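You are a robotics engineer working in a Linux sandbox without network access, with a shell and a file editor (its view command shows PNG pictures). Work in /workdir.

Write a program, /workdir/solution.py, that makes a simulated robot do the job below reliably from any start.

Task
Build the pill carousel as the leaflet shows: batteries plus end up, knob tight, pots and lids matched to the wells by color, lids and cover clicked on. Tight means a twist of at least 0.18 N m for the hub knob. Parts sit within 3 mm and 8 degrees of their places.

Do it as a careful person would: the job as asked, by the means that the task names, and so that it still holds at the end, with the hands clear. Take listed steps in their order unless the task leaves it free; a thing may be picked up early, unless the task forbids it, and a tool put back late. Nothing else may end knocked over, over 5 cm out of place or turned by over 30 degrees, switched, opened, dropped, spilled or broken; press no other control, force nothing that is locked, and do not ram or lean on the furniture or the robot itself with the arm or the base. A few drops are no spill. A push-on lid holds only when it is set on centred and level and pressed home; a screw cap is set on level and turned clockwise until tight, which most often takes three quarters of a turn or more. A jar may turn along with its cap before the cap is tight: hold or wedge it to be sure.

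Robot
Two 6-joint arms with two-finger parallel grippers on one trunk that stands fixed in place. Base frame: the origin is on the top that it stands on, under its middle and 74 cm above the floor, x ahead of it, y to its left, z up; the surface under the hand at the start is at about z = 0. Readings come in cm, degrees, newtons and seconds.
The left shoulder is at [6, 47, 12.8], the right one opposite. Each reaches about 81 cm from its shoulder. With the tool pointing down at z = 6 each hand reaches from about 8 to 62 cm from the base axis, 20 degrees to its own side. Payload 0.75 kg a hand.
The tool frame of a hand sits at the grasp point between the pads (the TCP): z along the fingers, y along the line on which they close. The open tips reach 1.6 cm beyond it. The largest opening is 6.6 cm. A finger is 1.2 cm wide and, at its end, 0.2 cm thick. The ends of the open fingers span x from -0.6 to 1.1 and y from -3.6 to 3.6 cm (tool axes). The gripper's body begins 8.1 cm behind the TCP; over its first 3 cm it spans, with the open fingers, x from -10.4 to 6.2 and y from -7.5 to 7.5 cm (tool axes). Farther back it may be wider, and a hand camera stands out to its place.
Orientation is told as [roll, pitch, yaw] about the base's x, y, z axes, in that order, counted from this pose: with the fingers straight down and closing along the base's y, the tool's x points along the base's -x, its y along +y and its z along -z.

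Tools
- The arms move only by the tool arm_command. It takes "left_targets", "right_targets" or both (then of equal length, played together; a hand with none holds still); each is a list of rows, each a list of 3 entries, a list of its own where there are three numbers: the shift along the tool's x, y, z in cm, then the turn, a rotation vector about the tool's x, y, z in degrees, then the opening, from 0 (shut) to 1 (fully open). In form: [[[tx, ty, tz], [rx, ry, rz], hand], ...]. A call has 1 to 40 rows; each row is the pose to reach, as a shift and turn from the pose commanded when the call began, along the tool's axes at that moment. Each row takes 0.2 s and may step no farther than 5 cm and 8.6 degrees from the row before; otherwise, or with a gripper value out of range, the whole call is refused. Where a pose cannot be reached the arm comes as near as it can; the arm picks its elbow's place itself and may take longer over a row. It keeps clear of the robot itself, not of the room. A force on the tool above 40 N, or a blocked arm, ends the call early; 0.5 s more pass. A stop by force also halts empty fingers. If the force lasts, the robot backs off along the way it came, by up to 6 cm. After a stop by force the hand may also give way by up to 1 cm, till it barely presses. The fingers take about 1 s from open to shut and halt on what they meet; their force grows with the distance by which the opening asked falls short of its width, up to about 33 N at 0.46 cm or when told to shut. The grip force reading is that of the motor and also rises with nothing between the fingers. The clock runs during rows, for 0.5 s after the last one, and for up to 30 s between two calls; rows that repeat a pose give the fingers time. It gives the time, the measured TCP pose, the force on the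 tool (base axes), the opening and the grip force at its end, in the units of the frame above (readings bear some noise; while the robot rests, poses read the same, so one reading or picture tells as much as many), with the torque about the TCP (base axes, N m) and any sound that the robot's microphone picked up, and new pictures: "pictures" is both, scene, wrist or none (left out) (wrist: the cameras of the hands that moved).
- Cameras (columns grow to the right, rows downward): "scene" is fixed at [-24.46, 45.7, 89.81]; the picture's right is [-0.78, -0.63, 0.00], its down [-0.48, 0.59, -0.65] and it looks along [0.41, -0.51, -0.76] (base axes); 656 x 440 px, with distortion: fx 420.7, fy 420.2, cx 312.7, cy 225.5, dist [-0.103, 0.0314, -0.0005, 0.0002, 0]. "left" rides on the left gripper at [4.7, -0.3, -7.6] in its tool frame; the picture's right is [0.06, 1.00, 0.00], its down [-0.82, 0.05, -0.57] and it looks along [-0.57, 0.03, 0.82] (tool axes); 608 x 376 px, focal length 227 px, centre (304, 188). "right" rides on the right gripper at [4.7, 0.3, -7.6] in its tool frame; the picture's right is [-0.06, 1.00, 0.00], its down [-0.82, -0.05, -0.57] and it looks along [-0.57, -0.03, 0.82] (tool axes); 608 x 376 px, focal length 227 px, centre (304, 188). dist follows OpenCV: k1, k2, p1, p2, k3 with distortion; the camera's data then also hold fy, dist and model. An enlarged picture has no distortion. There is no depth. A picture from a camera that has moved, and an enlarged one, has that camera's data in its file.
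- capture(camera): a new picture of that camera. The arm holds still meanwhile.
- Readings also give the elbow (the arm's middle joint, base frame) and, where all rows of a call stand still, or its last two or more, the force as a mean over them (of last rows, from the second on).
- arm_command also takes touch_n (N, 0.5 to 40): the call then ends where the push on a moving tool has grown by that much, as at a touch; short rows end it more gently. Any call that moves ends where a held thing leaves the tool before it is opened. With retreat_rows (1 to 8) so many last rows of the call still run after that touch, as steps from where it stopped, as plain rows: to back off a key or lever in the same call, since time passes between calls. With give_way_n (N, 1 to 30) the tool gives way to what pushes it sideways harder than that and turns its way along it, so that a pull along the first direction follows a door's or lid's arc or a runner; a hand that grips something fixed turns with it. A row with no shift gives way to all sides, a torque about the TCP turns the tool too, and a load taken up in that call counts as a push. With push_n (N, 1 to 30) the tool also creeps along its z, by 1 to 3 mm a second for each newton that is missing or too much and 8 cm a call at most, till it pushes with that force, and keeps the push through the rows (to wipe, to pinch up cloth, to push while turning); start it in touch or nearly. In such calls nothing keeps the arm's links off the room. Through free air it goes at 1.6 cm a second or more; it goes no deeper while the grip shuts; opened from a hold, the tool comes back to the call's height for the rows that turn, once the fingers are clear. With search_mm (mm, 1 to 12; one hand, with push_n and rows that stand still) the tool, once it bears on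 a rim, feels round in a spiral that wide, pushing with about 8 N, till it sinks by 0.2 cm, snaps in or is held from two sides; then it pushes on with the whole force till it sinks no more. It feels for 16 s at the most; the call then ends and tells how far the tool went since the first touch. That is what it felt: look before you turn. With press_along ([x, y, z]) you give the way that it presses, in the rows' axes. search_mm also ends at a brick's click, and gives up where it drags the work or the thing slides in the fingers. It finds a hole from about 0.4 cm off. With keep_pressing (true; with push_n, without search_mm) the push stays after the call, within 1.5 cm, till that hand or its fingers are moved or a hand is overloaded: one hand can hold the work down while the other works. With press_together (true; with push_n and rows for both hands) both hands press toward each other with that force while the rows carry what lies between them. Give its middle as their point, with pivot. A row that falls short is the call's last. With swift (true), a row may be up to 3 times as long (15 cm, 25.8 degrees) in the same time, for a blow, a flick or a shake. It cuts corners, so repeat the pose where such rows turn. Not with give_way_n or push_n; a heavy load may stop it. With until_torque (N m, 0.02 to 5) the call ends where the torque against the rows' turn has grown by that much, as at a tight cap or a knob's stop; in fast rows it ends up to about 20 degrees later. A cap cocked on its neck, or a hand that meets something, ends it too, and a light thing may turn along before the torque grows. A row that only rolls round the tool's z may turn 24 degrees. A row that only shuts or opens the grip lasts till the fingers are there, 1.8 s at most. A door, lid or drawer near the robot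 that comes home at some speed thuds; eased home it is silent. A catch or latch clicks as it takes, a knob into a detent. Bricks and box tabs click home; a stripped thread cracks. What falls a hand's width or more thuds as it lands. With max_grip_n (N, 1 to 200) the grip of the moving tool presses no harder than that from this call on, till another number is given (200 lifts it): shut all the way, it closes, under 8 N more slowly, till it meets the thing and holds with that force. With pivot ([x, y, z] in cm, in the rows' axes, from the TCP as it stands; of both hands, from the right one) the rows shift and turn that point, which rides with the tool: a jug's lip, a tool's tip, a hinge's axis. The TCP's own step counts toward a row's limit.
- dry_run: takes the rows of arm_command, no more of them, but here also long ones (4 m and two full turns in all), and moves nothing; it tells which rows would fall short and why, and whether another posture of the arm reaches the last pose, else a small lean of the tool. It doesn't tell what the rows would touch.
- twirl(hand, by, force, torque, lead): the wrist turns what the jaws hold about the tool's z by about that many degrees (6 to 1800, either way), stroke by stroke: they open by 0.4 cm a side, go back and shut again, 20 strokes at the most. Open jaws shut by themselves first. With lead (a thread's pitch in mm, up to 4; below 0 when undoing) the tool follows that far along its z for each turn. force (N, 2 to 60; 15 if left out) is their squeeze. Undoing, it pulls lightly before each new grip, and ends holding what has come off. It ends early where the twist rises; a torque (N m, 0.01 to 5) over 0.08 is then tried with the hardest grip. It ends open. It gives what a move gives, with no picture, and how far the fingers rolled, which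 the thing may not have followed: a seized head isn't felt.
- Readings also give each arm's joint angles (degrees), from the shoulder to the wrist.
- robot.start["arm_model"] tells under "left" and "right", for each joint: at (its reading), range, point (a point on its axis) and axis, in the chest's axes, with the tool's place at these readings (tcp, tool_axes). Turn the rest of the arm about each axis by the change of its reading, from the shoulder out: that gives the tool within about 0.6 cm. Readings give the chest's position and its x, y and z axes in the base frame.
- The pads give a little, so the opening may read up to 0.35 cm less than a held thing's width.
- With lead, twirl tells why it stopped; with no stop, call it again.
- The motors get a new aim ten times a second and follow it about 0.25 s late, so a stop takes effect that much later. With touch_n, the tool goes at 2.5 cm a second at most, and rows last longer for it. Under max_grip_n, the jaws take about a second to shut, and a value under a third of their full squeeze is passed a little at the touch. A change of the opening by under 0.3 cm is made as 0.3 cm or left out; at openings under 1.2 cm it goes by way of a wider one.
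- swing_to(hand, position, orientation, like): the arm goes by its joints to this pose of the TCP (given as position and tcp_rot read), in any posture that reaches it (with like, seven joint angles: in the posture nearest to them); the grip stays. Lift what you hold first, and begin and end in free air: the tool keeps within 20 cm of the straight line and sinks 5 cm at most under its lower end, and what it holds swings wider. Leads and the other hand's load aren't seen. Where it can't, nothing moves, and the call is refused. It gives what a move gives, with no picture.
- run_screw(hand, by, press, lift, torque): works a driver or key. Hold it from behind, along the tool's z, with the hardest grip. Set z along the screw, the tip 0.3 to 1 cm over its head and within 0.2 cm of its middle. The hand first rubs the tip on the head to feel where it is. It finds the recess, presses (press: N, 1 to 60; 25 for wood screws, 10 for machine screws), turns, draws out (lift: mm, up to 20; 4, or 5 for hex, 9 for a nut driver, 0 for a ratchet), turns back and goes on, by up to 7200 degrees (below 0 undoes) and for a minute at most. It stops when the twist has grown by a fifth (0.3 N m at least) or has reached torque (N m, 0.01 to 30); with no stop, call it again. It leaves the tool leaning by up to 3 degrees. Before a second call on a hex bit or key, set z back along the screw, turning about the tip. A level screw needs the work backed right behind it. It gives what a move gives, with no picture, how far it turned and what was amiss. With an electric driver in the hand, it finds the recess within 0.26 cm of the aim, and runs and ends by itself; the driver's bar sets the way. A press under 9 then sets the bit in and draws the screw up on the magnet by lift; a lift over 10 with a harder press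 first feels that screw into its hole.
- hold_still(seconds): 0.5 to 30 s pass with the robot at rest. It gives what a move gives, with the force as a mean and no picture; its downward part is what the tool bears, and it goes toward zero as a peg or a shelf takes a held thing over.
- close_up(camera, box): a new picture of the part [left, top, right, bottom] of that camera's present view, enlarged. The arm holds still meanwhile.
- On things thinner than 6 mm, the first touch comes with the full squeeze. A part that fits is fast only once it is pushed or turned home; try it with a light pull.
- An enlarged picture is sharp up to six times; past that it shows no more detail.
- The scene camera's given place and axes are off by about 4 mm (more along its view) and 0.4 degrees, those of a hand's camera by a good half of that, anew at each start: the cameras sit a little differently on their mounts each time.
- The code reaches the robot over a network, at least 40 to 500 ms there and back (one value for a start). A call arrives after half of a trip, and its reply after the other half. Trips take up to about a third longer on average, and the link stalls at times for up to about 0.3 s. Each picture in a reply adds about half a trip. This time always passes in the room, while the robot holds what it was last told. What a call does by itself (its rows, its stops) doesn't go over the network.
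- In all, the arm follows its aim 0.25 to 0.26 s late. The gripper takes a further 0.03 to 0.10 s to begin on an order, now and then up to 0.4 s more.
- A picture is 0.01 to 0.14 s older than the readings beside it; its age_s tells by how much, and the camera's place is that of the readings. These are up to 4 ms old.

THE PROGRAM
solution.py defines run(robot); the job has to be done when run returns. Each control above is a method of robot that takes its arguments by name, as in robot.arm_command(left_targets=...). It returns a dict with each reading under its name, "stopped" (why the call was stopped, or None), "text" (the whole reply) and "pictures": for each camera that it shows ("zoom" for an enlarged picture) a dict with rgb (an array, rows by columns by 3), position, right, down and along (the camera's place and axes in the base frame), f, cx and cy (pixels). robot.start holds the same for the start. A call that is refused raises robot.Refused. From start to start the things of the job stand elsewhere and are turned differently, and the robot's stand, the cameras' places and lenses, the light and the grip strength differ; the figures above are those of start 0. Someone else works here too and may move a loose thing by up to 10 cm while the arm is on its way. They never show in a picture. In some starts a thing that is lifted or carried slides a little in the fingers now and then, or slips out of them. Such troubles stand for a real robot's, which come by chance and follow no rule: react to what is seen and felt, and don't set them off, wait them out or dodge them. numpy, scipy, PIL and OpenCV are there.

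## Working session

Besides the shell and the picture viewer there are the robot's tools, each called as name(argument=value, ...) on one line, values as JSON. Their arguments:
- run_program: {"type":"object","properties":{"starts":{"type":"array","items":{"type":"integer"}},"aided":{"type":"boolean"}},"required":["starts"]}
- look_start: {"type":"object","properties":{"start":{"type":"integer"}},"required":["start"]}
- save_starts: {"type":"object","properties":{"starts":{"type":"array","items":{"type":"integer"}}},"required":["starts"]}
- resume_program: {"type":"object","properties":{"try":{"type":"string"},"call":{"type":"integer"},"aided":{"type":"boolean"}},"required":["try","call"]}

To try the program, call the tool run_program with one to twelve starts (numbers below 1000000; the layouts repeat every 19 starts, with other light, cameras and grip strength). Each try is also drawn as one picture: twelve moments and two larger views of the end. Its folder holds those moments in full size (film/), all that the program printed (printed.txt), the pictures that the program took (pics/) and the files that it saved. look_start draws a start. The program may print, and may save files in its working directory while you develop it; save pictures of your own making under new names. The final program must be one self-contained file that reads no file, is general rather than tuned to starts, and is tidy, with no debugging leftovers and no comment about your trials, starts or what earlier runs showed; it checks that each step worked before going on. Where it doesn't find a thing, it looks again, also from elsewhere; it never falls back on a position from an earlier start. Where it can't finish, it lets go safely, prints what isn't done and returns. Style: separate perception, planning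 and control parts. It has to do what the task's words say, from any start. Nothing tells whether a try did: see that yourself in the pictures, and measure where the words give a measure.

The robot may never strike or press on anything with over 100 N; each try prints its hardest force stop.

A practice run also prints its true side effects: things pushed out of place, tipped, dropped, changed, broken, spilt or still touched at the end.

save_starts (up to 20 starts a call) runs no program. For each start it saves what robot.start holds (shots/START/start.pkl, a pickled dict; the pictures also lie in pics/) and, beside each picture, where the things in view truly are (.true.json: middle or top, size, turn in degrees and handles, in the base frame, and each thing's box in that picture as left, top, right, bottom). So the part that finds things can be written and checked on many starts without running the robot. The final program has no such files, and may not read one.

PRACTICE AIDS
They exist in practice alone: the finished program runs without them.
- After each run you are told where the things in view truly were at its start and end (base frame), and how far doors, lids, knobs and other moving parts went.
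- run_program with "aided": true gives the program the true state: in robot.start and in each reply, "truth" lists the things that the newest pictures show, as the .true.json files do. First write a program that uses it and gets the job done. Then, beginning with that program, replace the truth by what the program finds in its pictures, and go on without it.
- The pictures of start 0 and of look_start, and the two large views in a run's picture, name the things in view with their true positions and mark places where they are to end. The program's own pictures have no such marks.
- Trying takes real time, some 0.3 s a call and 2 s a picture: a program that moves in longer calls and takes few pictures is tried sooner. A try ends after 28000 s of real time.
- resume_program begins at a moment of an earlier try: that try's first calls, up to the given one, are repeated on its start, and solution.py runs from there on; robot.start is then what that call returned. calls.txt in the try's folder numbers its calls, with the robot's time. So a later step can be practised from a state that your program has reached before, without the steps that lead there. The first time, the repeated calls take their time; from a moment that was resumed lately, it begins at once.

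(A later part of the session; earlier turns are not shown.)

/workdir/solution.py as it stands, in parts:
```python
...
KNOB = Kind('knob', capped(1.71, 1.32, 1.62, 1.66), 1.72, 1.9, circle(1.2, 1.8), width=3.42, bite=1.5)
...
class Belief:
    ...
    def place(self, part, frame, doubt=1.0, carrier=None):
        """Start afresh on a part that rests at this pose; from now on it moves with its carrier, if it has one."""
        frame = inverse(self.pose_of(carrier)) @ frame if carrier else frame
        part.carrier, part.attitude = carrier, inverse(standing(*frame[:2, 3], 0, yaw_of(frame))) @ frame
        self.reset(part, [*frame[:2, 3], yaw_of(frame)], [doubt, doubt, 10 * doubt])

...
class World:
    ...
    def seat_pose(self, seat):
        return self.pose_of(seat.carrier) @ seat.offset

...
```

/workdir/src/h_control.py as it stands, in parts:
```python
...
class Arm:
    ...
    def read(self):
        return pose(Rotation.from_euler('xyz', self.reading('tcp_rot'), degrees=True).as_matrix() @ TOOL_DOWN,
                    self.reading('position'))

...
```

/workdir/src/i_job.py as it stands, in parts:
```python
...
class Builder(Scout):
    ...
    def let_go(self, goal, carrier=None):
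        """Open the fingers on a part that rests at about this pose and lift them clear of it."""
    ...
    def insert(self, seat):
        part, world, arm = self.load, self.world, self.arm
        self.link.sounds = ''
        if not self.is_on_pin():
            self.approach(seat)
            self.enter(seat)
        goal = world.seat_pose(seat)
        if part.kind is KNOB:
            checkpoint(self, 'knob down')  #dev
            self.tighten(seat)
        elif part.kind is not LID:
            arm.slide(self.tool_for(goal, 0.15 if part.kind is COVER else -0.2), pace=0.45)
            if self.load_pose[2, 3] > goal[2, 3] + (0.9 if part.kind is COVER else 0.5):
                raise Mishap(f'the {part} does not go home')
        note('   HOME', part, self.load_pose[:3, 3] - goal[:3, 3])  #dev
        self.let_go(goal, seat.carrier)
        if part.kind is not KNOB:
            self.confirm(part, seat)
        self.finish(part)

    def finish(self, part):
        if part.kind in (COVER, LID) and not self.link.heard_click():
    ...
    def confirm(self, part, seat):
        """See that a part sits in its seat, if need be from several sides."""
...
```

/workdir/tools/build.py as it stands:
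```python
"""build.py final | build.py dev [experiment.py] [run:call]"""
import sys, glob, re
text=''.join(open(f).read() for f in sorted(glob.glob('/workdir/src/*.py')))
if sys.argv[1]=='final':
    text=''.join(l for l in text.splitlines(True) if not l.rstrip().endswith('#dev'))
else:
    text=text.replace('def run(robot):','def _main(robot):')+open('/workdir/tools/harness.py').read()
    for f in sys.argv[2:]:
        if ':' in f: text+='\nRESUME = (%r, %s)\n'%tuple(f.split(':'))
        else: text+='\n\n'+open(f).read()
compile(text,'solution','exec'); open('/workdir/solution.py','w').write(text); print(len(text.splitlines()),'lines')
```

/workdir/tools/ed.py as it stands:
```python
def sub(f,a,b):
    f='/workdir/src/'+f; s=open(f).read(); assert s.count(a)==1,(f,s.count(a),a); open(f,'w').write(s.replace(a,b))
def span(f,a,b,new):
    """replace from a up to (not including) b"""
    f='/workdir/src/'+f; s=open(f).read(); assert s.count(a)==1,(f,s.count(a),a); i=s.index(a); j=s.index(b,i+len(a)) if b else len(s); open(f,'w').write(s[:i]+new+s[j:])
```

View /workdir/view/a.png

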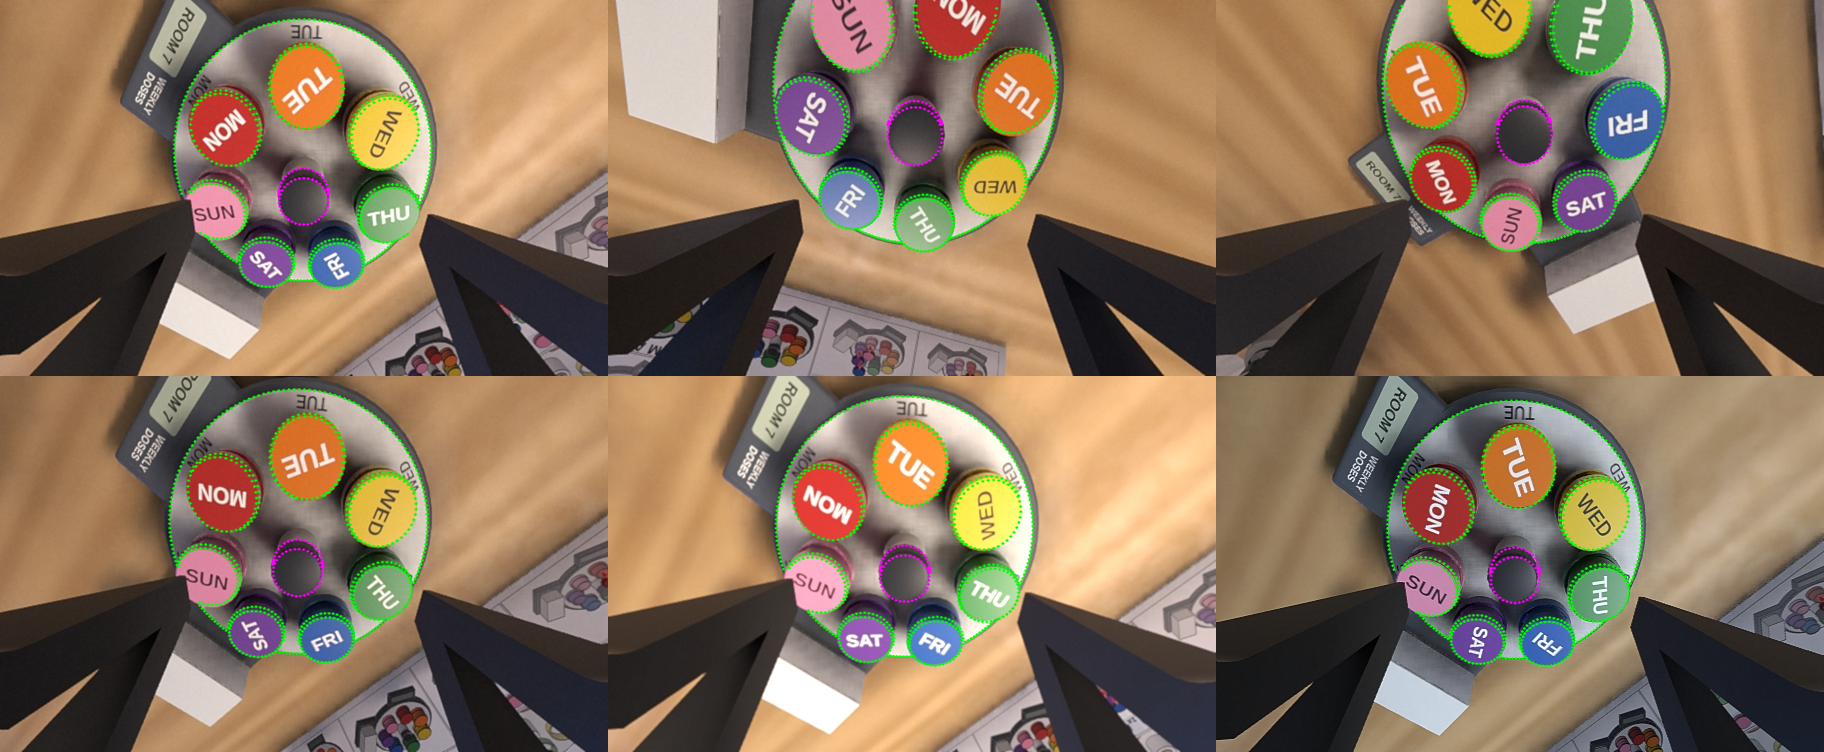

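```bash
cd /workdir; grep -h "HOME knob" runs/04[69]_start*/notes.txt runs/03[26]_start*/notes.txt | sed 's/.*HOME knob//' | tr '\n' ' '; echo; grep -h "nip" runs/049_start17[123]/notes.txt | cut -c1-120 | head -40; grep -l "does not show in its place" runs/*/printed.txt; grep -n "def relax" -A12 src/h_control.py
```

```text
 [ 0.11 -0.03  0.11]  [-0.1  -0.04  0.1 ]  [-0.04  0.22  0.23]  [-0.05  0.13  0.1 ]  [0.11 0.23 0.12]  [-0.21  0.22  0.07]  [0.13 0.19 0.16]  [-0.15 -0.    0.16]  [-0.1   0.21  0.12]  [-0.08  0.32  0.15]  [-0.09  0.42  0.16]  [-0.02  0.34  0.08]  [ 0.07 -0.02  0.16]  [-0.18  0.2   0.03]  [-0.02  0.19  0.19]  [0.02 0.04 0.09]  [-0.05 -0.08 -0.03]  [0.11 0.32 0.13]  [ 0.05  0.12 -0.15]  [-0.12 -0.1   0.3 ]  [-0.19  0.38  0.03]  [ 0.04  0.05 -0.25]  [0.05 0.39 0.24]  [0.23 0.05 0.11]  [ 0.32 -0.04  0.31]  [0.04 0.41 0.14]  [-0.47  0.82  0.18]  [-0.13 -0.06  0.14]  [-0.12  0.33  0.17] 
[281 p65 860s]    nip [0.24, 0.14, 0.46] 1.99 3.16 
[282 p65 862s]    nip [-0.11, 0.0, 0.56] 2.08 3.16 
[258 p63 739s]    nip [0.16, 0.21, 0.36] 1.40 3.19 
[259 p63 741s]    nip [0.16, 0.18, 0.39] 1.69 3.19 
[260 p63 743s]    nip [-0.14, -0.23, 0.38] 1.19 3.19 
[261 p63 745s]    nip [0.14, -0.04, 0.51] 1.60 3.19 
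[262 p63 747s]    nip [0.1, -0.08, 0.47] 1.90 3.19 
[241 p59 817s]    nip [0.12, 0.06, 0.3] 1.50 3.23 
[242 p59 820s]    nip [0.12, 0.02, 0.32] 1.66 3.23 
[243 p59 823s]    nip [-0.06, -0.04, 0.38] 1.74 3.23 
[244 p59 825s]    nip [-0.04, -0.03, 0.39] 1.65 3.23 
[245 p59 827s]    nip [0.08, -0.04, 0.41] 1.72 3.20 
[246 p59 829s]    nip [-0.1, -0.12, 0.37] 1.30 3.20 
[247 p59 831s]    nip [0.11, -0.07, 0.4] 1.34 3.16 
[248 p59 834s]    nip [0.15, -0.13, 0.41] 1.67 3.16 
[249 p59 837s]    nip [0.11, -0.09, 0.45] 1.56 3.16 
[250 p59 839s]    nip [0.03, 0.14, 0.54] 2.27 3.16 
runs/048_start12/printed.txt
runs/052_start321/printed.txt
202:    def relax(self):
203-        self.play([self.still(self.joints)] * 2)
204-
205-    def set_fingers(self, opening, **options):
206-        self.opening = opening
207-        self.send([np.zeros((2, 3))], self.aim, **options)
208-
209-    def roll(self, angle, pace, **options):
210-        """Turn the hand about its own axis, clockwise as seen from behind it."""
211-        vectors = np.outer(np.linspace(0, angle, math.ceil(abs(angle) / pace) + 1)[1:], UP)
212-        self.send([(np.zeros(3), vector) for vector in vectors], self.aim @ pose(turn(vectors[-1])), **options)
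```

```bash
cd /workdir/tools; cat > /tmp/e.py <<'EOF'
from ed import *
sub('i_job.py','''        self.let_go(goal, seat.carrier)
        if part.kind is not KNOB:
            self.confirm(part, seat)
''','''        self.let_go(goal, seat.carrier)
        if part.kind is KNOB:
            world.belief.place(part, world.seat_pose(seat), 0.15, seat.carrier)  # the pin centres it
        else:
            self.confirm(part, seat)
''')
EOF
PYTHONPATH=.:$PYTHONPATH python /tmp/e.py && python build.py final && python lint.py; diff ../bak/final_02/solution.py ../solution.py; mkdir -p ../bak/src_20 ../bak/final_03; cp ../src/*.py ../bak/src_20/; cp ../solution.py ../bak/final_03/
```

```text
2284 lines
single use: ['__str__', 'run']
undefined: set()
2285 lines; >120: 0 >130: 0 >140: 0 max 120
["                print(f'Setback with the {part}: {mishap}.')", "        print('The carousel is built.')", '        print(f\'Stopped: {trouble}. Not fitted: {", ".join(left) or "nothing"}.\')']
2111c2111,2113
<         if part.kind is not KNOB:
---
>         if part.kind is KNOB:
>             world.belief.place(part, world.seat_pose(seat), 0.15, seat.carrier)  # the pin centres it
>         else:
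```

run_program(starts=[321,322,324,325,328,329,330,331,333,335,339])

```text
start 321: the program ran to its end; ended at 1388 s after 696 calls; force stops 0; side effects: none; picture: runs/053_start321/film.png
truly, at the start (base frame, cm): carousel base middle [32.5, 5.9, 3.5], turned -90.0 degrees; battery middle [42.7, 55.2, 2.5], turned 69.0 degrees; battery middle [18.4, 47.1, 2.5], turned -157.0 degrees; pill pot middle [16.6, -0.2, 1.7], turned 3.0 degrees; pill pot middle [6.8, -30.8, 1.7], turned 141.0 degrees; pill pot middle [22.5, -29.3, 1.7], turned 41.0 degrees; pill pot middle [6.1, -19.8, 1.7], turned 131.0 degrees; pill pot middle [27.4, -17.8, 1.7], turned 102.0 degrees; pill pot middle [10.4, -8.9, 1.7], turned -105.0 degrees; pill pot middle [21.6, -12.6, 1.7], turned 93.0 degrees; brass bushing middle [48.6, 8.2, 1.9], turned -150.0 degrees; day wheel middle [39.2, 34.1, 1.8], turned -70.0 degrees; pill pot lid middle [27.3, -38.3, 0.6], turned -164.0 degrees; pill pot lid middle [54.0, -21.3, 0.6], turned -101.0 degrees; pill pot lid middle [40.0, -14.9, 0.6], turned -100.0 degrees; pill pot lid middle [37.1, -32.0, 0.6], turned -67.0 degrees
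truly, at the end (base frame, cm): carousel base middle [32.4, 6.1, 3.5], turned -89.0 degrees; pill pot middle [27.4, 9.2, 4.5], turned -56.0 degrees; pill pot middle [29.8, 14.2, 4.5], turned -158.0 degrees; pill pot middle [35.3, 15.4, 4.5], turned 100.0 degrees; pill pot middle [39.6, 11.9, 4.5], turned -151.0 degrees; pill pot middle [39.5, 6.4, 4.5], turned 73.0 degrees; pill pot middle [35.2, 2.9, 4.5], turned -74.0 degrees; pill pot middle [29.8, 4.1, 4.5], turned 109.0 degrees; brass bushing middle [33.8, 9.2, 4.3], turned -164.0 degrees; day wheel middle [33.8, 9.2, 4.2], turned -90.0 degrees; pill pot lid middle [27.4, 9.2, 5.9], turned -118.0 degrees; pill pot lid middle [29.8, 14.2, 5.9], turned 34.0 degrees; pill pot lid middle [35.3, 15.4, 5.9], turned -10.0 degrees; pill pot lid middle [39.6, 11.9, 5.9], turned -9.0 degrees; pill pot lid middle [39.5, 6.4, 5.9], turned 146.0 degrees; pill pot lid middle [35.2, 2.9, 5.9], turned -11.0 degrees
The carousel is built.

start 322: the program ran to its end; ended at 1148 s after 573 calls; force stops 0; side effects: none; picture: runs/053_start322/film.png
truly, at the start (base frame, cm): carousel base middle [27.7, -0.4, 3.5], turned 168.0 degrees; battery middle [21.6, 37.2, 2.5], turned 169.0 degrees; battery middle [9.2, 18.7, 2.5], turned 112.0 degrees; pill pot middle [6.6, -9.4, 1.7], turned 34.0 degrees; pill pot middle [30.7, -48.7, 1.7], turned -61.0 degrees; pill pot middle [20.5, -38.3, 1.7], turned 85.0 degrees; pill pot middle [25.1, -19.9, 1.7], turned -171.0 degrees; pill pot middle [28.1, -29.7, 1.7], turned -74.0 degrees; pill pot middle [17.2, -25.7, 1.7], turned 121.0 degrees; pill pot middle [31.2, -21.7, 1.7], turned -106.0 degrees; brass bushing middle [33.6, 47.6, 1.9], turned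 137.0 degrees; day wheel middle [41.0, 28.5, 1.8], turned -65.0 degrees; pill pot lid middle [38.6, -45.4, 0.6], turned 177.0 degrees; pill pot lid middle [55.8, -25.4, 0.6], turned 83.0 degrees; pill pot lid middle [40.4, -19.1, 0.6], turned -106.0 degrees; pill pot lid middle [32.1, -37.7, 0.6], turned -153.0 degrees
truly, at the end (base frame, cm): carousel base middle [27.7, -0.3, 3.5], turned 168.0 degrees; pill pot middle [32.2, 3.7, 4.5], turned 51.0 degrees; pill pot middle [36.5, 0.2, 4.5], turned -14.0 degrees; pill pot middle [36.3, -5.4, 4.5], turned 72.0 degrees; pill pot middle [31.9, -8.8, 4.5], turned -140.0 degrees; pill pot middle [24.2, -2.4, 4.5], turned 92.0 degrees; pill pot middle [26.7, 2.6, 4.5], turned -12.0 degrees; brass bushing middle [30.5, -2.4, 4.3], turned 79.0 degrees; day wheel middle [30.6, -2.4, 4.2], turned 166.0 degrees; pill pot lid middle [32.2, 3.7, 5.9], turned -76.0 degrees; pill pot lid middle [36.5, 0.2, 6.1], turned 85.0 degrees; pill pot lid middle [36.3, -5.4, 5.9], turned -88.0 degrees; pill pot lid middle [31.9, -8.8, 5.9], turned -152.0 degrees; pill pot lid middle [26.5, -7.4, 5.9], turned -106.0 degrees; pill pot lid middle [24.2, -2.4, 5.9], turned -160.0 degrees; pill pot lid middle [26.7, 2.6, 6.1], turned -7.0 degrees
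Setback with the wheel: the wheel has slid in the fingers.
Setback with the orange pot: the orange pot has slid in the fingers.
Setback with the blue pot: the fingers missed the blue pot.
The carousel is built.

start 324: the program ran to its end; ended at 1686 s after 712 calls; force stops 0; side effects: none; picture: runs/053_start324/film.png
truly, at the start (base frame, cm): carousel base middle [36.0, 10.3, 3.5], turned 3.0 degrees; battery middle [27.6, 29.9, 2.5], turned -125.0 degrees; battery middle [8.6, 14.0, 2.5], turned -106.0 degrees; pill pot middle [25.9, -8.3, 1.7], turned -116.0 degrees; pill pot middle [33.8, -49.1, 1.7], turned -66.0 degrees; pill pot middle [25.7, -33.3, 1.7], turned -75.0 degrees; pill pot middle [6.8, -22.0, 1.7], turned -132.0 degrees; pill pot middle [33.1, -21.7, 1.7], turned -82.0 degrees; pill pot middle [23.1, -20.0, 1.7], turned -118.0 degrees; pill pot middle [30.7, -15.7, 1.7], turned -80.0 degrees; brass bushing middle [17.1, 39.6, 1.9], turned -168.0 degrees; day wheel middle [41.3, 37.0, 1.8], turned -180.0 degrees; pill pot lid middle [32.4, -36.8, 0.6], turned -170.0 degrees; pill pot lid middle [57.8, -19.8, 0.6], turned -114.0 degrees; pill pot lid middle [39.7, -10.0, 0.6], turned -126.0 degrees; pill pot lid middle [41.3, -38.0, 0.6], turned -72.0 degrees
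truly, at the end (base frame, cm): carousel base middle [35.9, 10.5, 3.5], turned 2.0 degrees; battery middle [46.5, 10.5, 4.9], turned -122.0 degrees; pill pot middle [32.6, 5.5, 4.5], turned -87.0 degrees; pill pot middle [27.7, 7.9, 4.5], turned -10.0 degrees; pill pot middle [26.5, 13.4, 4.5], turned -62.0 degrees; pill pot middle [30.1, 17.7, 4.5], turned -135.0 degrees; pill pot middle [35.6, 17.6, 4.5], turned -13.0 degrees; pill pot middle [39.0, 13.2, 4.5], turned 4.0 degrees; pill pot middle [37.8, 7.8, 4.5], turned -5.0 degrees; day wheel middle [32.7, 11.9, 4.2], turned -1.0 degrees; pill pot lid middle [32.6, 5.5, 5.9], turned -65.0 degrees; pill pot lid middle [27.7, 7.9, 5.9], turned -145.0 degrees; pill pot lid middle [26.5, 13.4, 5.9], turned -110.0 degrees; pill pot lid middle [30.1, 17.7, 5.9], turned -27.0 degrees; pill pot lid middle [35.6, 17.6, 5.9], turned 15.0 degrees; pill pot lid middle [39.0, 13.2, 5.9], turned -50.0 degrees
The carousel is built.

start 325: the program ran to its end; ended at 1196 s after 586 calls; force stops 0; side effects: none; picture: runs/053_start325/film.png
truly, at the start (base frame, cm): carousel base middle [25.9, 3.9, 3.5], turned -16.0 degrees; battery middle [37.3, 50.1, 2.5], turned -100.0 degrees; battery middle [8.7, 27.2, 2.5], turned 142.0 degrees; pill pot middle [12.7, -17.8, 1.7], turned 50.0 degrees; pill pot middle [12.4, -34.3, 1.7], turned 123.0 degrees; pill pot middle [31.2, -29.3, 1.7], turned -61.0 degrees; pill pot middle [23.6, -35.9, 1.7], turned 128.0 degrees; pill pot middle [31.2, -22.7, 1.7], turned -95.0 degrees; pill pot middle [21.8, -24.8, 1.7], turned -170.0 degrees; pill pot middle [30.5, -15.6, 1.7], turned 26.0 degrees; brass bushing middle [57.1, 39.8, 1.9], turned -12.0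 degrees; day wheel middle [40.9, 33.2, 1.8], turned -74.0 degrees; pill pot lid middle [36.9, -41.3, 0.6], turned 180.0 degrees; pill pot lid middle [45.9, -19.0, 0.6], turned -108.0 degrees; pill pot lid middle [38.5, -15.0, 0.6], turned -96.0 degrees; pill pot lid middle [41.3, -30.5, 0.6], turned 156.0 degrees
truly, at the end (base frame, cm): carousel base middle [25.8, 4.1, 3.5], turned -16.0 degrees; pill pot middle [21.4, 0.2, 4.5], turned 82.0 degrees; pill pot middle [17.2, 3.8, 4.5], turned -87.0 degrees; pill pot middle [17.5, 9.4, 4.5], turned -62.0 degrees; pill pot middle [27.3, 11.2, 4.5], turned 10.0 degrees; pill pot middle [29.5, 6.1, 4.5], turned 158.0 degrees; pill pot middle [26.9, 1.3, 4.5], turned -19.0 degrees; day wheel middle [23.1, 6.4, 4.2], turned -15.0 degrees; pill pot lid middle [21.4, 0.2, 5.9], turned -89.0 degrees; pill pot lid middle [17.2, 3.8, 5.9], turned -32.0 degrees; pill pot lid middle [17.5, 9.4, 5.9], turned -80.0 degrees; pill pot lid middle [21.9, 12.7, 5.9], turned -172.0 degrees; pill pot lid middle [27.3, 11.2, 5.9], turned 21.0 degrees; pill pot lid middle [29.5, 6.1, 5.9], turned -78.0 degrees; pill pot lid middle [26.9, 1.3, 5.9], turned 9.0 degrees; battery cover middle [36.3, 2.6, 5.7], turned -16.0 degrees
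Setback with the wheel: the wheel has slid in the fingers.
The carousel is built.

start 328: the program ran to its end; ended at 1359 s after 591 calls; force stops 0; side effects: none; picture: runs/053_start328/film.png
truly, at the start (base frame, cm): carousel base middle [37.6, -5.8, 3.5], turned 87.0 degrees; battery middle [24.1, 43.3, 2.5], turned 3.0 degrees; battery middle [17.9, 35.4, 2.5], turned -162.0 degrees; pill pot middle [25.1, -26.7, 1.7], turned 163.0 degrees; pill pot middle [28.0, -47.8, 1.7], turned -58.0 degrees; pill pot middle [31.6, -39.6, 1.7], turned -86.0 degrees; pill pot middle [22.8, -38.4, 1.7], turned 3.0 degrees; pill pot middle [31.1, -32.0, 1.7], turned -83.0 degrees; pill pot middle [6.0, -18.7, 1.7], turned -108.0 degrees; pill pot middle [31.0, -26.0, 1.7], turned -90.0 degrees; brass bushing middle [21.1, -16.7, 1.9], turned 76.0 degrees; day wheel middle [39.1, 25.6, 1.8], turned -61.0 degrees; pill pot lid middle [36.9, -50.4, 0.6], turned 46.0 degrees; pill pot lid middle [53.5, -31.3, 0.6], turned -113.0 degrees; pill pot lid middle [36.8, -23.7, 0.6], turned 91.0 degrees; pill pot lid middle [38.0, -41.9, 0.6], turned -92.0 degrees
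truly, at the end (base frame, cm): carousel base middle [37.1, -6.4, 3.5], turned 85.0 degrees; pill pot middle [41.7, -10.1, 4.5], turned 160.0 degrees; pill pot middle [38.8, -14.9, 4.5], turned -59.0 degrees; pill pot middle [33.3, -15.6, 4.5], turned -2.0 degrees; pill pot middle [29.3, -11.8, 4.5], turned 27.0 degrees; pill pot middle [29.8, -6.2, 4.5], turned -58.0 degrees; pill pot middle [34.4, -3.2, 4.5], turned -83.0 degrees; pill pot middle [39.7, -4.9, 4.5], turned -64.0 degrees; day wheel middle [35.3, -9.5, 4.2], turned 85.0 degrees; pill pot lid middle [41.7, -10.1, 5.9], turned 100.0 degrees; pill pot lid middle [38.8, -14.9, 6.1], turned -58.0 degrees; pill pot lid middle [33.3, -15.6, 5.9], turned 11.0 degrees; pill pot lid middle [29.3, -11.8, 5.9], turned -8.0 degrees; pill pot lid middle [29.8, -6.2, 5.9], turned 36.0 degrees; pill pot lid middle [34.4, -3.2, 5.9], turned 60.0 degrees; pill pot lid middle [39.7, -4.9, 5.9], turned 65.0 degrees
The carousel is built.

start 329: the program ran to its end; ended at 1309 s after 660 calls; force stops 0; side effects: none; picture: runs/053_start329/film.png
truly, at the start (base frame, cm): carousel base middle [32.3, 5.4, 3.5], turned -90.0 degrees; battery middle [32.0, 56.2, 2.5], turned 170.0 degrees; battery middle [25.4, 49.7, 2.5], turned -120.0 degrees; pill pot middle [19.6, -12.9, 1.7], turned -61.0 degrees; pill pot middle [21.7, -43.3, 1.7], turned 146.0 degrees; pill pot middle [30.8, -29.8, 1.7], turned 144.0 degrees; pill pot middle [23.5, -29.7, 1.7], turned 34.0 degrees; pill pot middle [30.4, -22.5, 1.7], turned -85.0 degrees; pill pot middle [19.0, -19.6, 1.7], turned -70.0 degrees; pill pot middle [29.2, -13.2, 1.7], turned -46.0 degrees; brass bushing middle [19.9, 40.2, 1.9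], turned 21.0 degrees; day wheel middle [39.7, 33.2, 1.8], turned -73.0 degrees; pill pot lid middle [46.7, -39.4, 0.6], turned 160.0 degrees; pill pot lid middle [49.7, -20.9, 0.6], turned -137.0 degrees; pill pot lid middle [36.0, -12.7, 0.6], turned -178.0 degrees; pill pot lid middle [37.5, -29.7, 0.6], turned -99.0 degrees
truly, at the end (base frame, cm): carousel base middle [32.3, 5.4, 3.5], turned -90.0 degrees; pill pot middle [27.3, 8.6, 4.5], turned -74.0 degrees; pill pot middle [35.1, 14.9, 4.5], turned -170.0 degrees; pill pot middle [39.5, 11.5, 4.5], turned 124.0 degrees; pill pot middle [39.6, 5.9, 4.5], turned -70.0 degrees; pill pot middle [35.3, 2.4, 4.5], turned -10.0 degrees; pill pot middle [29.8, 3.5, 4.5], turned -29.0 degrees; day wheel middle [33.8, 8.6, 4.2], turned -89.0 degrees; pill pot lid middle [27.3, 8.6, 5.9], turned -155.0 degrees; pill pot lid middle [29.7, 13.6, 5.9], turned -43.0 degrees; pill pot lid middle [35.1, 14.9, 5.9], turned -131.0 degrees; pill pot lid middle [39.5, 11.5, 5.9], turned -39.0 degrees; pill pot lid middle [39.6, 5.9, 6.1], turned -52.0 degrees; pill pot lid middle [35.3, 2.4, 5.9], turned 109.0 degrees; pill pot lid middle [29.8, 3.5, 5.9], turned -48.0 degrees; battery cover middle [33.8, -5.0, 5.7], turned 90.0 degrees
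The carousel is built.

start 330: the program ran to its end; ended at 1189 s after 607 calls; force stops 0; side effects: none; picture: runs/053_start330/film.png
truly, at the start (base frame, cm): carousel base middle [37.3, -4.5, 3.5], turned 0.0 degrees; battery middle [19.0, 19.3, 2.5], turned -99.0 degrees; battery middle [24.0, 33.4, 2.5], turned 130.0 degrees; pill pot middle [18.6, -15.4, 1.7], turned 45.0 degrees; pill pot middle [19.0, -55.3, 1.7], turned 101.0 degrees; pill pot middle [30.3, -42.0, 1.7], turned -94.0 degrees; pill pot middle [10.2, -32.4, 1.7], turned 167.0 degrees; pill pot middle [31.7, -28.7, 1.7], turned -84.0 degrees; pill pot middle [22.5, -33.4, 1.7], turned 59.0 degrees; pill pot middle [24.8, -22.5, 1.7], turned 146.0 degrees; brass bushing middle [31.5, 45.8, 1.9], turned 5.0 degrees; day wheel middle [41.0, 23.5, 1.8], turned -65.0 degrees; pill pot lid middle [42.1, -54.0, 0.6], turned -100.0 degrees; pill pot lid middle [48.0, -33.3, 0.6], turned -104.0 degrees; pill pot lid middle [42.6, -22.2, 0.6], turned -89.0 degrees; pill pot lid middle [39.1, -42.8, 0.6], turned -94.0 degrees
truly, at the end (base frame, cm): carousel base middle [37.3, -4.4, 3.5], turned -1.0 degrees; pill pot middle [34.2, -9.2, 4.5], turned 91.0 degrees; pill pot middle [29.3, -6.9, 4.5], turned -154.0 degrees; pill pot middle [28.1, -1.5, 4.5], turned -91.0 degrees; pill pot middle [31.5, 2.9, 4.5], turned -176.0 degrees; pill pot middle [37.1, 3.0, 4.5], turned -84.0 degrees; pill pot middle [40.5, -1.5, 4.5], turned 61.0 degrees; pill pot middle [39.3, -6.9, 4.5], turned 103.0 degrees; brass bushing middle [34.3, -2.8, 4.3], turned -55.0 degrees; day wheel middle [34.3, -2.8, 4.2], turned 0.0 degrees; pill pot lid middle [34.2, -9.2, 5.9], turned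 -70.0 degrees; pill pot lid middle [29.3, -6.9, 5.9], turned -59.0 degrees; pill pot lid middle [28.1, -1.5, 5.9], turned -43.0 degrees; pill pot lid middle [31.5, 2.9, 5.9], turned -48.0 degrees; pill pot lid middle [37.1, 3.0, 5.9], turned -99.0 degrees; pill pot lid middle [40.5, -1.5, 5.9], turned 90.0 degrees
The carousel is built.

start 331: the program ran to its end; ended at 1192 s after 595 calls; force stops 0; side effects: none; picture: runs/053_start331/film.png
truly, at the start (base frame, cm): carousel base middle [32.5, -14.1, 3.5], turned -90.0 degrees; battery middle [30.5, 38.4, 2.5], turned 121.0 degrees; battery middle [13.0, 31.0, 2.5], turned 100.0 degrees; pill pot middle [9.0, -21.4, 1.7], turned -177.0 degrees; pill pot middle [18.6, -54.8, 1.7], turned -15.0 degrees; pill pot middle [29.8, -52.4, 1.7], turned -113.0 degrees; pill pot middle [12.2, -34.1, 1.7], turned -179.0 degrees; pill pot middle [23.4, -45.0, 1.7], turned -114.0 degrees; pill pot middle [22.6, -36.0, 1.7], turned -88.0 degrees; pill pot middle [30.8, -32.7, 1.7], turned -167.0 degrees; brass bushing middle [22.8, 5.5, 1.9], turned -119.0 degrees; day wheel middle [39.6, 14.9, 1.8], turned -62.0 degrees; pill pot lid middle [47.8, -58.2, 0.6], turned -95.0 degrees; pill pot lid middle [47.7, -41.1, 0.6], turned -105.0 degrees; pill pot lid middle [38.0, -32.5, 0.6], turned -102.0 degrees; pill pot lid middle [38.6, -49.9, 0.6], turned -81.0 degrees
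truly, at the end (base frame, cm): carousel base middle [32.5, -14.1, 3.5], turned -90.0 degrees; pill pot middle [27.5, -10.8, 4.5], turned 121.0 degrees; pill pot middle [30.1, -5.9, 4.5], turned 163.0 degrees; pill pot middle [35.6, -4.8, 4.5], turned 3.0 degrees; pill pot middle [39.8, -8.4, 4.5], turned 82.0 degrees; pill pot middle [39.6, -13.9, 4.5], turned -56.0 degrees; pill pot middle [35.1, -17.3, 4.5], turned 16.0 degrees; pill pot middle [29.8, -15.9, 4.5], turned -170.0 degrees; brass bushing middle [34.0, -11.0, 4.3], turned -152.0 degrees; day wheel middle [33.9, -10.9, 4.2], turned -92.0 degrees; pill pot lid middle [27.5, -10.8, 5.9], turned 9.0 degrees; pill pot lid middle [30.1, -5.9, 5.9], turned -62.0 degrees; pill pot lid middle [35.6, -4.8, 5.9], turned 150.0 degrees; pill pot lid middle [39.8, -8.4, 5.9], turned 7.0 degrees; pill pot lid middle [39.6, -13.9, 5.9], turned -167.0 degrees; pill pot lid middle [35.1, -17.3, 5.9], turned -3.0 degrees
Setback with the wheel: the wheel has slid in the fingers.
The carousel is built.

start 333: the program ran to its end; ended at 1272 s after 639 calls; force stops 0; side effects: none; picture: runs/053_start333/film.png
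truly, at the start (base frame, cm): carousel base middle [30.7, -0.7, 3.5], turned -89.0 degrees; battery middle [8.7, 9.8, 2.5], turned 16.0 degrees; pill pot middle [14.2, -16.2, 1.7], turned -41.0 degrees; pill pot middle [25.1, -51.2, 1.7], turned 47.0 degrees; pill pot middle [26.5, -38.4, 1.7], turned -113.0 degrees; pill pot middle [1.8, -28.4, 1.7], turned 10.0 degrees; pill pot middle [23.1, -22.0, 1.7], turned -104.0 degrees; pill pot middle [14.4, -28.3, 1.7], turned -20.0 degrees; pill pot middle [31.5, -18.9, 1.7], turned -65.0 degrees; brass bushing middle [46.0, 7.9, 1.9], turned 175.0 degrees; day wheel middle [38.7, 26.6, 1.8], turned -177.0 degrees; pill pot lid middle [40.3, -47.9, 0.6], turned -35.0 degrees; pill pot lid middle [46.0, -27.2, 0.6], turned -113.0 degrees; pill pot lid middle [38.5, -20.0, 0.6], turned -96.0 degrees; pill pot lid middle [30.2, -28.0, 0.6], turned -67.0 degrees; pill pot lid middle [46.6, -19.9, 0.6], turned -59.0 degrees
truly, at the end (base frame, cm): carousel base middle [30.6, -0.5, 3.5], turned -88.0 degrees; pill pot middle [25.6, 2.5, 4.5], turned -84.0 degrees; pill pot middle [27.9, 7.6, 4.5], turned -177.0 degrees; pill pot middle [33.2, 9.1, 4.5], turned -52.0 degrees; pill pot middle [37.6, 5.8, 4.5], turned -107.0 degrees; pill pot middle [37.8, 0.2, 4.5], turned -102.0 degrees; pill pot middle [33.7, -3.5, 4.5], turned 57.0 degrees; pill pot middle [28.2, -2.4, 4.5], turned -78.0 degrees; brass bushing middle [32.0, 2.7, 4.3], turned 162.0 degrees; day wheel middle [32.0, 2.8, 4.2], turned -88.0 degrees; pill pot lid middle [25.6, 2.5, 5.9], turned 58.0 degrees; pill pot lid middle [27.9, 7.6, 6.1], turned -95.0 degrees; pill pot lid middle [33.2, 9.1, 5.9], turned 42.0 degrees; pill pot lid middle [37.6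, 5.8, 5.9], turned 9.0 degrees; pill pot lid middle [37.8, 0.2, 5.9], turned -12.0 degrees; pill pot lid middle [33.7, -3.5, 5.9], turned -54.0 degrees
The carousel is built.

start 335: the program ran to its end; ended at 1185 s after 563 calls; force stops 0; side effects: none; picture: runs/053_start335/film.png
truly, at the start (base frame, cm): carousel base middle [32.5, 5.9, 3.5], turned -90.0 degrees; battery middle [21.2, 48.5, 2.5], turned -117.0 degrees; battery middle [13.4, 29.1, 2.5], turned 0.0 degrees; pill pot middle [9.1, -1.8, 1.7], turned 54.0 degrees; pill pot middle [26.7, -38.5, 1.7], turned 148.0 degrees; pill pot middle [31.9, -30.8, 1.7], turned -97.0 degrees; pill pot middle [13.4, -23.0, 1.7], turned -93.0 degrees; pill pot middle [22.3, -13.4, 1.7], turned -90.0 degrees; pill pot middle [25.8, -24.4, 1.7], turned -95.0 degrees; pill pot middle [30.3, -15.3, 1.7], turned 100.0 degrees; brass bushing middle [22.4, 37.9, 1.9], turned 62.0 degrees; day wheel middle [39.5, 34.3, 1.8], turned -61.0 degrees; pill pot lid middle [42.9, -38.6, 0.6], turned -30.0 degrees; pill pot lid middle [62.6, -18.9, 0.6], turned 156.0 degrees; pill pot lid middle [47.4, -13.1, 0.6], turned 118.0 degrees; pill pot lid middle [39.5, -30.1, 0.6], turned -77.0 degrees
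truly, at the end (base frame, cm): carousel base middle [32.5, 5.9, 3.5], turned -90.0 degrees; pill pot middle [27.5, 9.3, 4.5], turned -8.0 degrees; pill pot middle [30.1, 14.1, 4.5], turned -106.0 degrees; pill pot middle [35.5, 15.3, 4.5], turned -39.0 degrees; pill pot middle [39.6, 6.0, 4.5], turned -77.0 degrees; pill pot middle [35.2, 2.8, 4.5], turned -19.0 degrees; pill pot middle [29.7, 4.1, 4.5], turned 129.0 degrees; day wheel middle [33.9, 9.0, 4.2], turned -92.0 degrees; pill pot lid middle [42.9, -38.6, 0.6], turned -30.0 degrees; pill pot lid middle [16.3, -1.1, 0.6], turned -5.0 degrees; pill pot lid middle [35.5, 15.3, 5.9], turned -153.0 degrees; pill pot lid middle [39.8, 11.7, 5.9], turned 12.0 degrees; pill pot lid middle [48.6, -2.9, 0.6], turned -76.0 degrees; pill pot lid middle [53.0, -30.4, 0.6], turned -8.0 degrees; pill pot lid middle [39.2, -19.4, 0.6], turned -45.0 degrees; battery cover middle [34.0, -4.6, 5.7], turned 90.0 degrees
Setback with the bushing: stopped in row 7 (left hand): the held thing left the tool; the commanded pose is now the measured one.
Setback with the bushing: the bushing is not where it was.
Setback with the orange lid: the orange lid has slid in the fingers.
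Stopped: no hand gets the orange lid to its place. Not fitted: orange lid, red lid, pink lid, purple lid, blue lid.

start 339: the program ran to its end; ended at 1750 s after 740 calls; force stops 0; side effects: none; picture: runs/053_start339/film.png
truly, at the start (base frame, cm): carousel base middle [27.7, 12.0, 3.5], turned -90.0 degrees; battery middle [7.8, 19.6, 2.5], turned 159.0 degrees; battery middle [11.3, 33.6, 1.3], turned 3.0 degrees; pill pot middle [10.2, -1.9, 1.7], turned 41.0 degrees; pill pot middle [4.7, -29.8, 1.7], turned -31.0 degrees; pill pot middle [24.5, -30.0, 1.7], turned -73.0 degrees; pill pot middle [16.6, -32.8, 1.7], turned 131.0 degrees; pill pot middle [25.7, -19.8, 1.7], turned -112.0 degrees; pill pot middle [10.1, -17.5, 1.7], turned 144.0 degrees; pill pot middle [19.0, -6.3, 1.7], turned -178.0 degrees; brass bushing middle [10.5, 11.5, 1.9], turned -152.0 degrees; day wheel middle [43.5, 57.3, 1.8], turned -89.0 degrees; pill pot lid middle [34.2, -31.8, 0.6], turned -99.0 degrees; pill pot lid middle [40.8, -18.1, 0.6], turned -103.0 degrees; pill pot lid middle [31.4, -8.1, 0.6], turned -68.0 degrees; pill pot lid middle [33.5, -24.6, 0.6], turned -84.0 degrees
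truly, at the end (base frame, cm): carousel base middle [27.6, 12.4, 3.5], turned -89.0 degrees; pill pot middle [22.7, 15.4, 4.5], turned -49.0 degrees; pill pot middle [34.8, 18.3, 4.5], turned -151.0 degrees; pill pot middle [34.9, 12.8, 4.5], turned -141.0 degrees; pill pot middle [30.5, 9.2, 4.5], turned 162.0 degrees; pill pot middle [25.1, 10.4, 4.5], turned -178.0 degrees; day wheel middle [29.1, 15.5, 4.2], turned -90.0 degrees; pill pot lid middle [22.7, 15.4, 5.9], turned -70.0 degrees; pill pot lid middle [25.0, 20.5, 5.9], turned -28.0 degrees; pill pot lid middle [30.5, 21.7, 5.9], turned 24.0 degrees; pill pot lid middle [34.8, 18.3, 5.9], turned -39.0 degrees; pill pot lid middle [34.9, 12.8, 5.9], turned -177.0 degrees; pill pot lid middle [30.5, 9.2, 6.1], turned 43.0 degrees; pill pot lid middle [25.1, 10.4, 5.9], turned 23.0 degrees; battery cover middle [29.3, 1.9, 5.7], turned 91.0 degrees; hub knob middle [29.0, 15.5, 7.1], turned -167.0 degrees
Setback with the yellow lid: the fingers missed the yellow lid.
The carousel is built.
```

```bash
cd /workdir; tail -32 runs/053_start335/calls.txt | tr '\n' ';'; python - <<'EOF'
import cv2,glob,numpy as np,os
fs=sorted(glob.glob('/workdir/runs/053_start335/pics/*.png'))[-4:]+sorted(glob.glob('/workdir/runs/053_start335/film/*.png'))[-2:]
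t=[]
for f in fs:
    im=cv2.resize(cv2.imread(f),(608,376)); cv2.putText(im,os.path.basename(f)[:-4],(3,18),0,.6,(0,255,255),2); t.append(im)
cv2.imwrite('/workdir/view/a.png',np.vstack([np.hstack(t[:3]),np.hstack(t[3:])]))
for f in fs[:4]: print(f,open(f[:-4]+'.json').read())
EOF
grep -n "def lower_until_touch" -A12 src/h_control.py
```

```text
532 1115.0 s arm_command;533 1117.0 s arm_command;534 1118.0 s arm_command;535 1119.0 s arm_command;536 1121.5 s arm_command;537 1121.6 s close_up;538 1124.1 s arm_command;539 1126.5 s arm_command;540 1129.0 s arm_command;541 1131.0 s arm_command;542 1132.4 s arm_command;543 1133.4 s arm_command;544 1135.7 s arm_command;545 1141.7 s arm_command;546 1142.5 s swing_to;547 1148.4 s arm_command;548 1148.5 s close_up;549 1148.8 s dry_run;550 1151.1 s arm_command;551 1153.0 s arm_command;552 1154.7 s arm_command;553 1161.1 s arm_command;554 1163.9 s arm_command;555 1164.7 s swing_to;556 1164.8 s close_up;557 1166.6 s arm_command;558 1168.8 s arm_command;559 1170.6 s arm_command;560 1172.8 s arm_command;561 1178.8 s arm_command;562 1180.0 s arm_command;563 1184.7 s arm_command;/workdir/runs/053_start335/pics/579_zoom.png {"position": [31.58, 16.51, 15.95], "right": [0.2578, 0.9662, 0.0047], "down": [0.7954, -0.2149, 0.5667], "along": [0.5486, -0.1424, -0.8239], "f": 444.1, "cx": 299.7, "cy": 341.2, "age_s": 0.044}
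/workdir/runs/053_start335/pics/587_zoom.png {"position": [31.56, 16.47, 19.92], "right": [0.2569, 0.9664, 0.0095], "down": [0.8034, -0.219, 0.5536], "along": [0.5371, -0.1346, -0.8327], "f": 476.4, "cx": 301.7, "cy": 380.0, "age_s": 0.04}
/workdir/runs/053_start335/pics/598_zoom.png {"position": [64.14, -19.4, 16.14], "right": [0.7938, -0.6011, -0.0933], "down": [-0.5648, -0.7853, 0.2535], "along": [-0.2257, -0.1485, -0.9629], "f": 345.5, "cx": 304.0, "cy": 285.8, "age_s": 0.017}
/workdir/runs/053_start335/pics/607_zoom.png {"position": [15.88, -2.81, 12.74], "right": [-0.9162, 0.4008, 0.0088], "down": [0.3917, 0.8905, 0.2315], "along": [0.085, 0.2155, -0.9728], "f": 504.7, "cx": 302.7, "cy": 291.1, "age_s": 0.016}
198:    def lower_until_touch(self):
199-        with contextlib.suppress(Mishap):
200-            self.follow(steps_between(self.tool, shifted(self.tool, (TIP - self.tool[2, 3]) * UP), 0.5), touch_n=12)
201-
202-    def relax(self):
203-        self.play([self.still(self.joints)] * 2)
204-
205-    def set_fingers(self, opening, **options):
206-        self.opening = opening
207-        self.send([np.zeros((2, 3))], self.aim, **options)
208-
209-    def roll(self, angle, pace, **options):
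210-        """Turn the hand about its own axis, clockwise as seen from behind it."""
```

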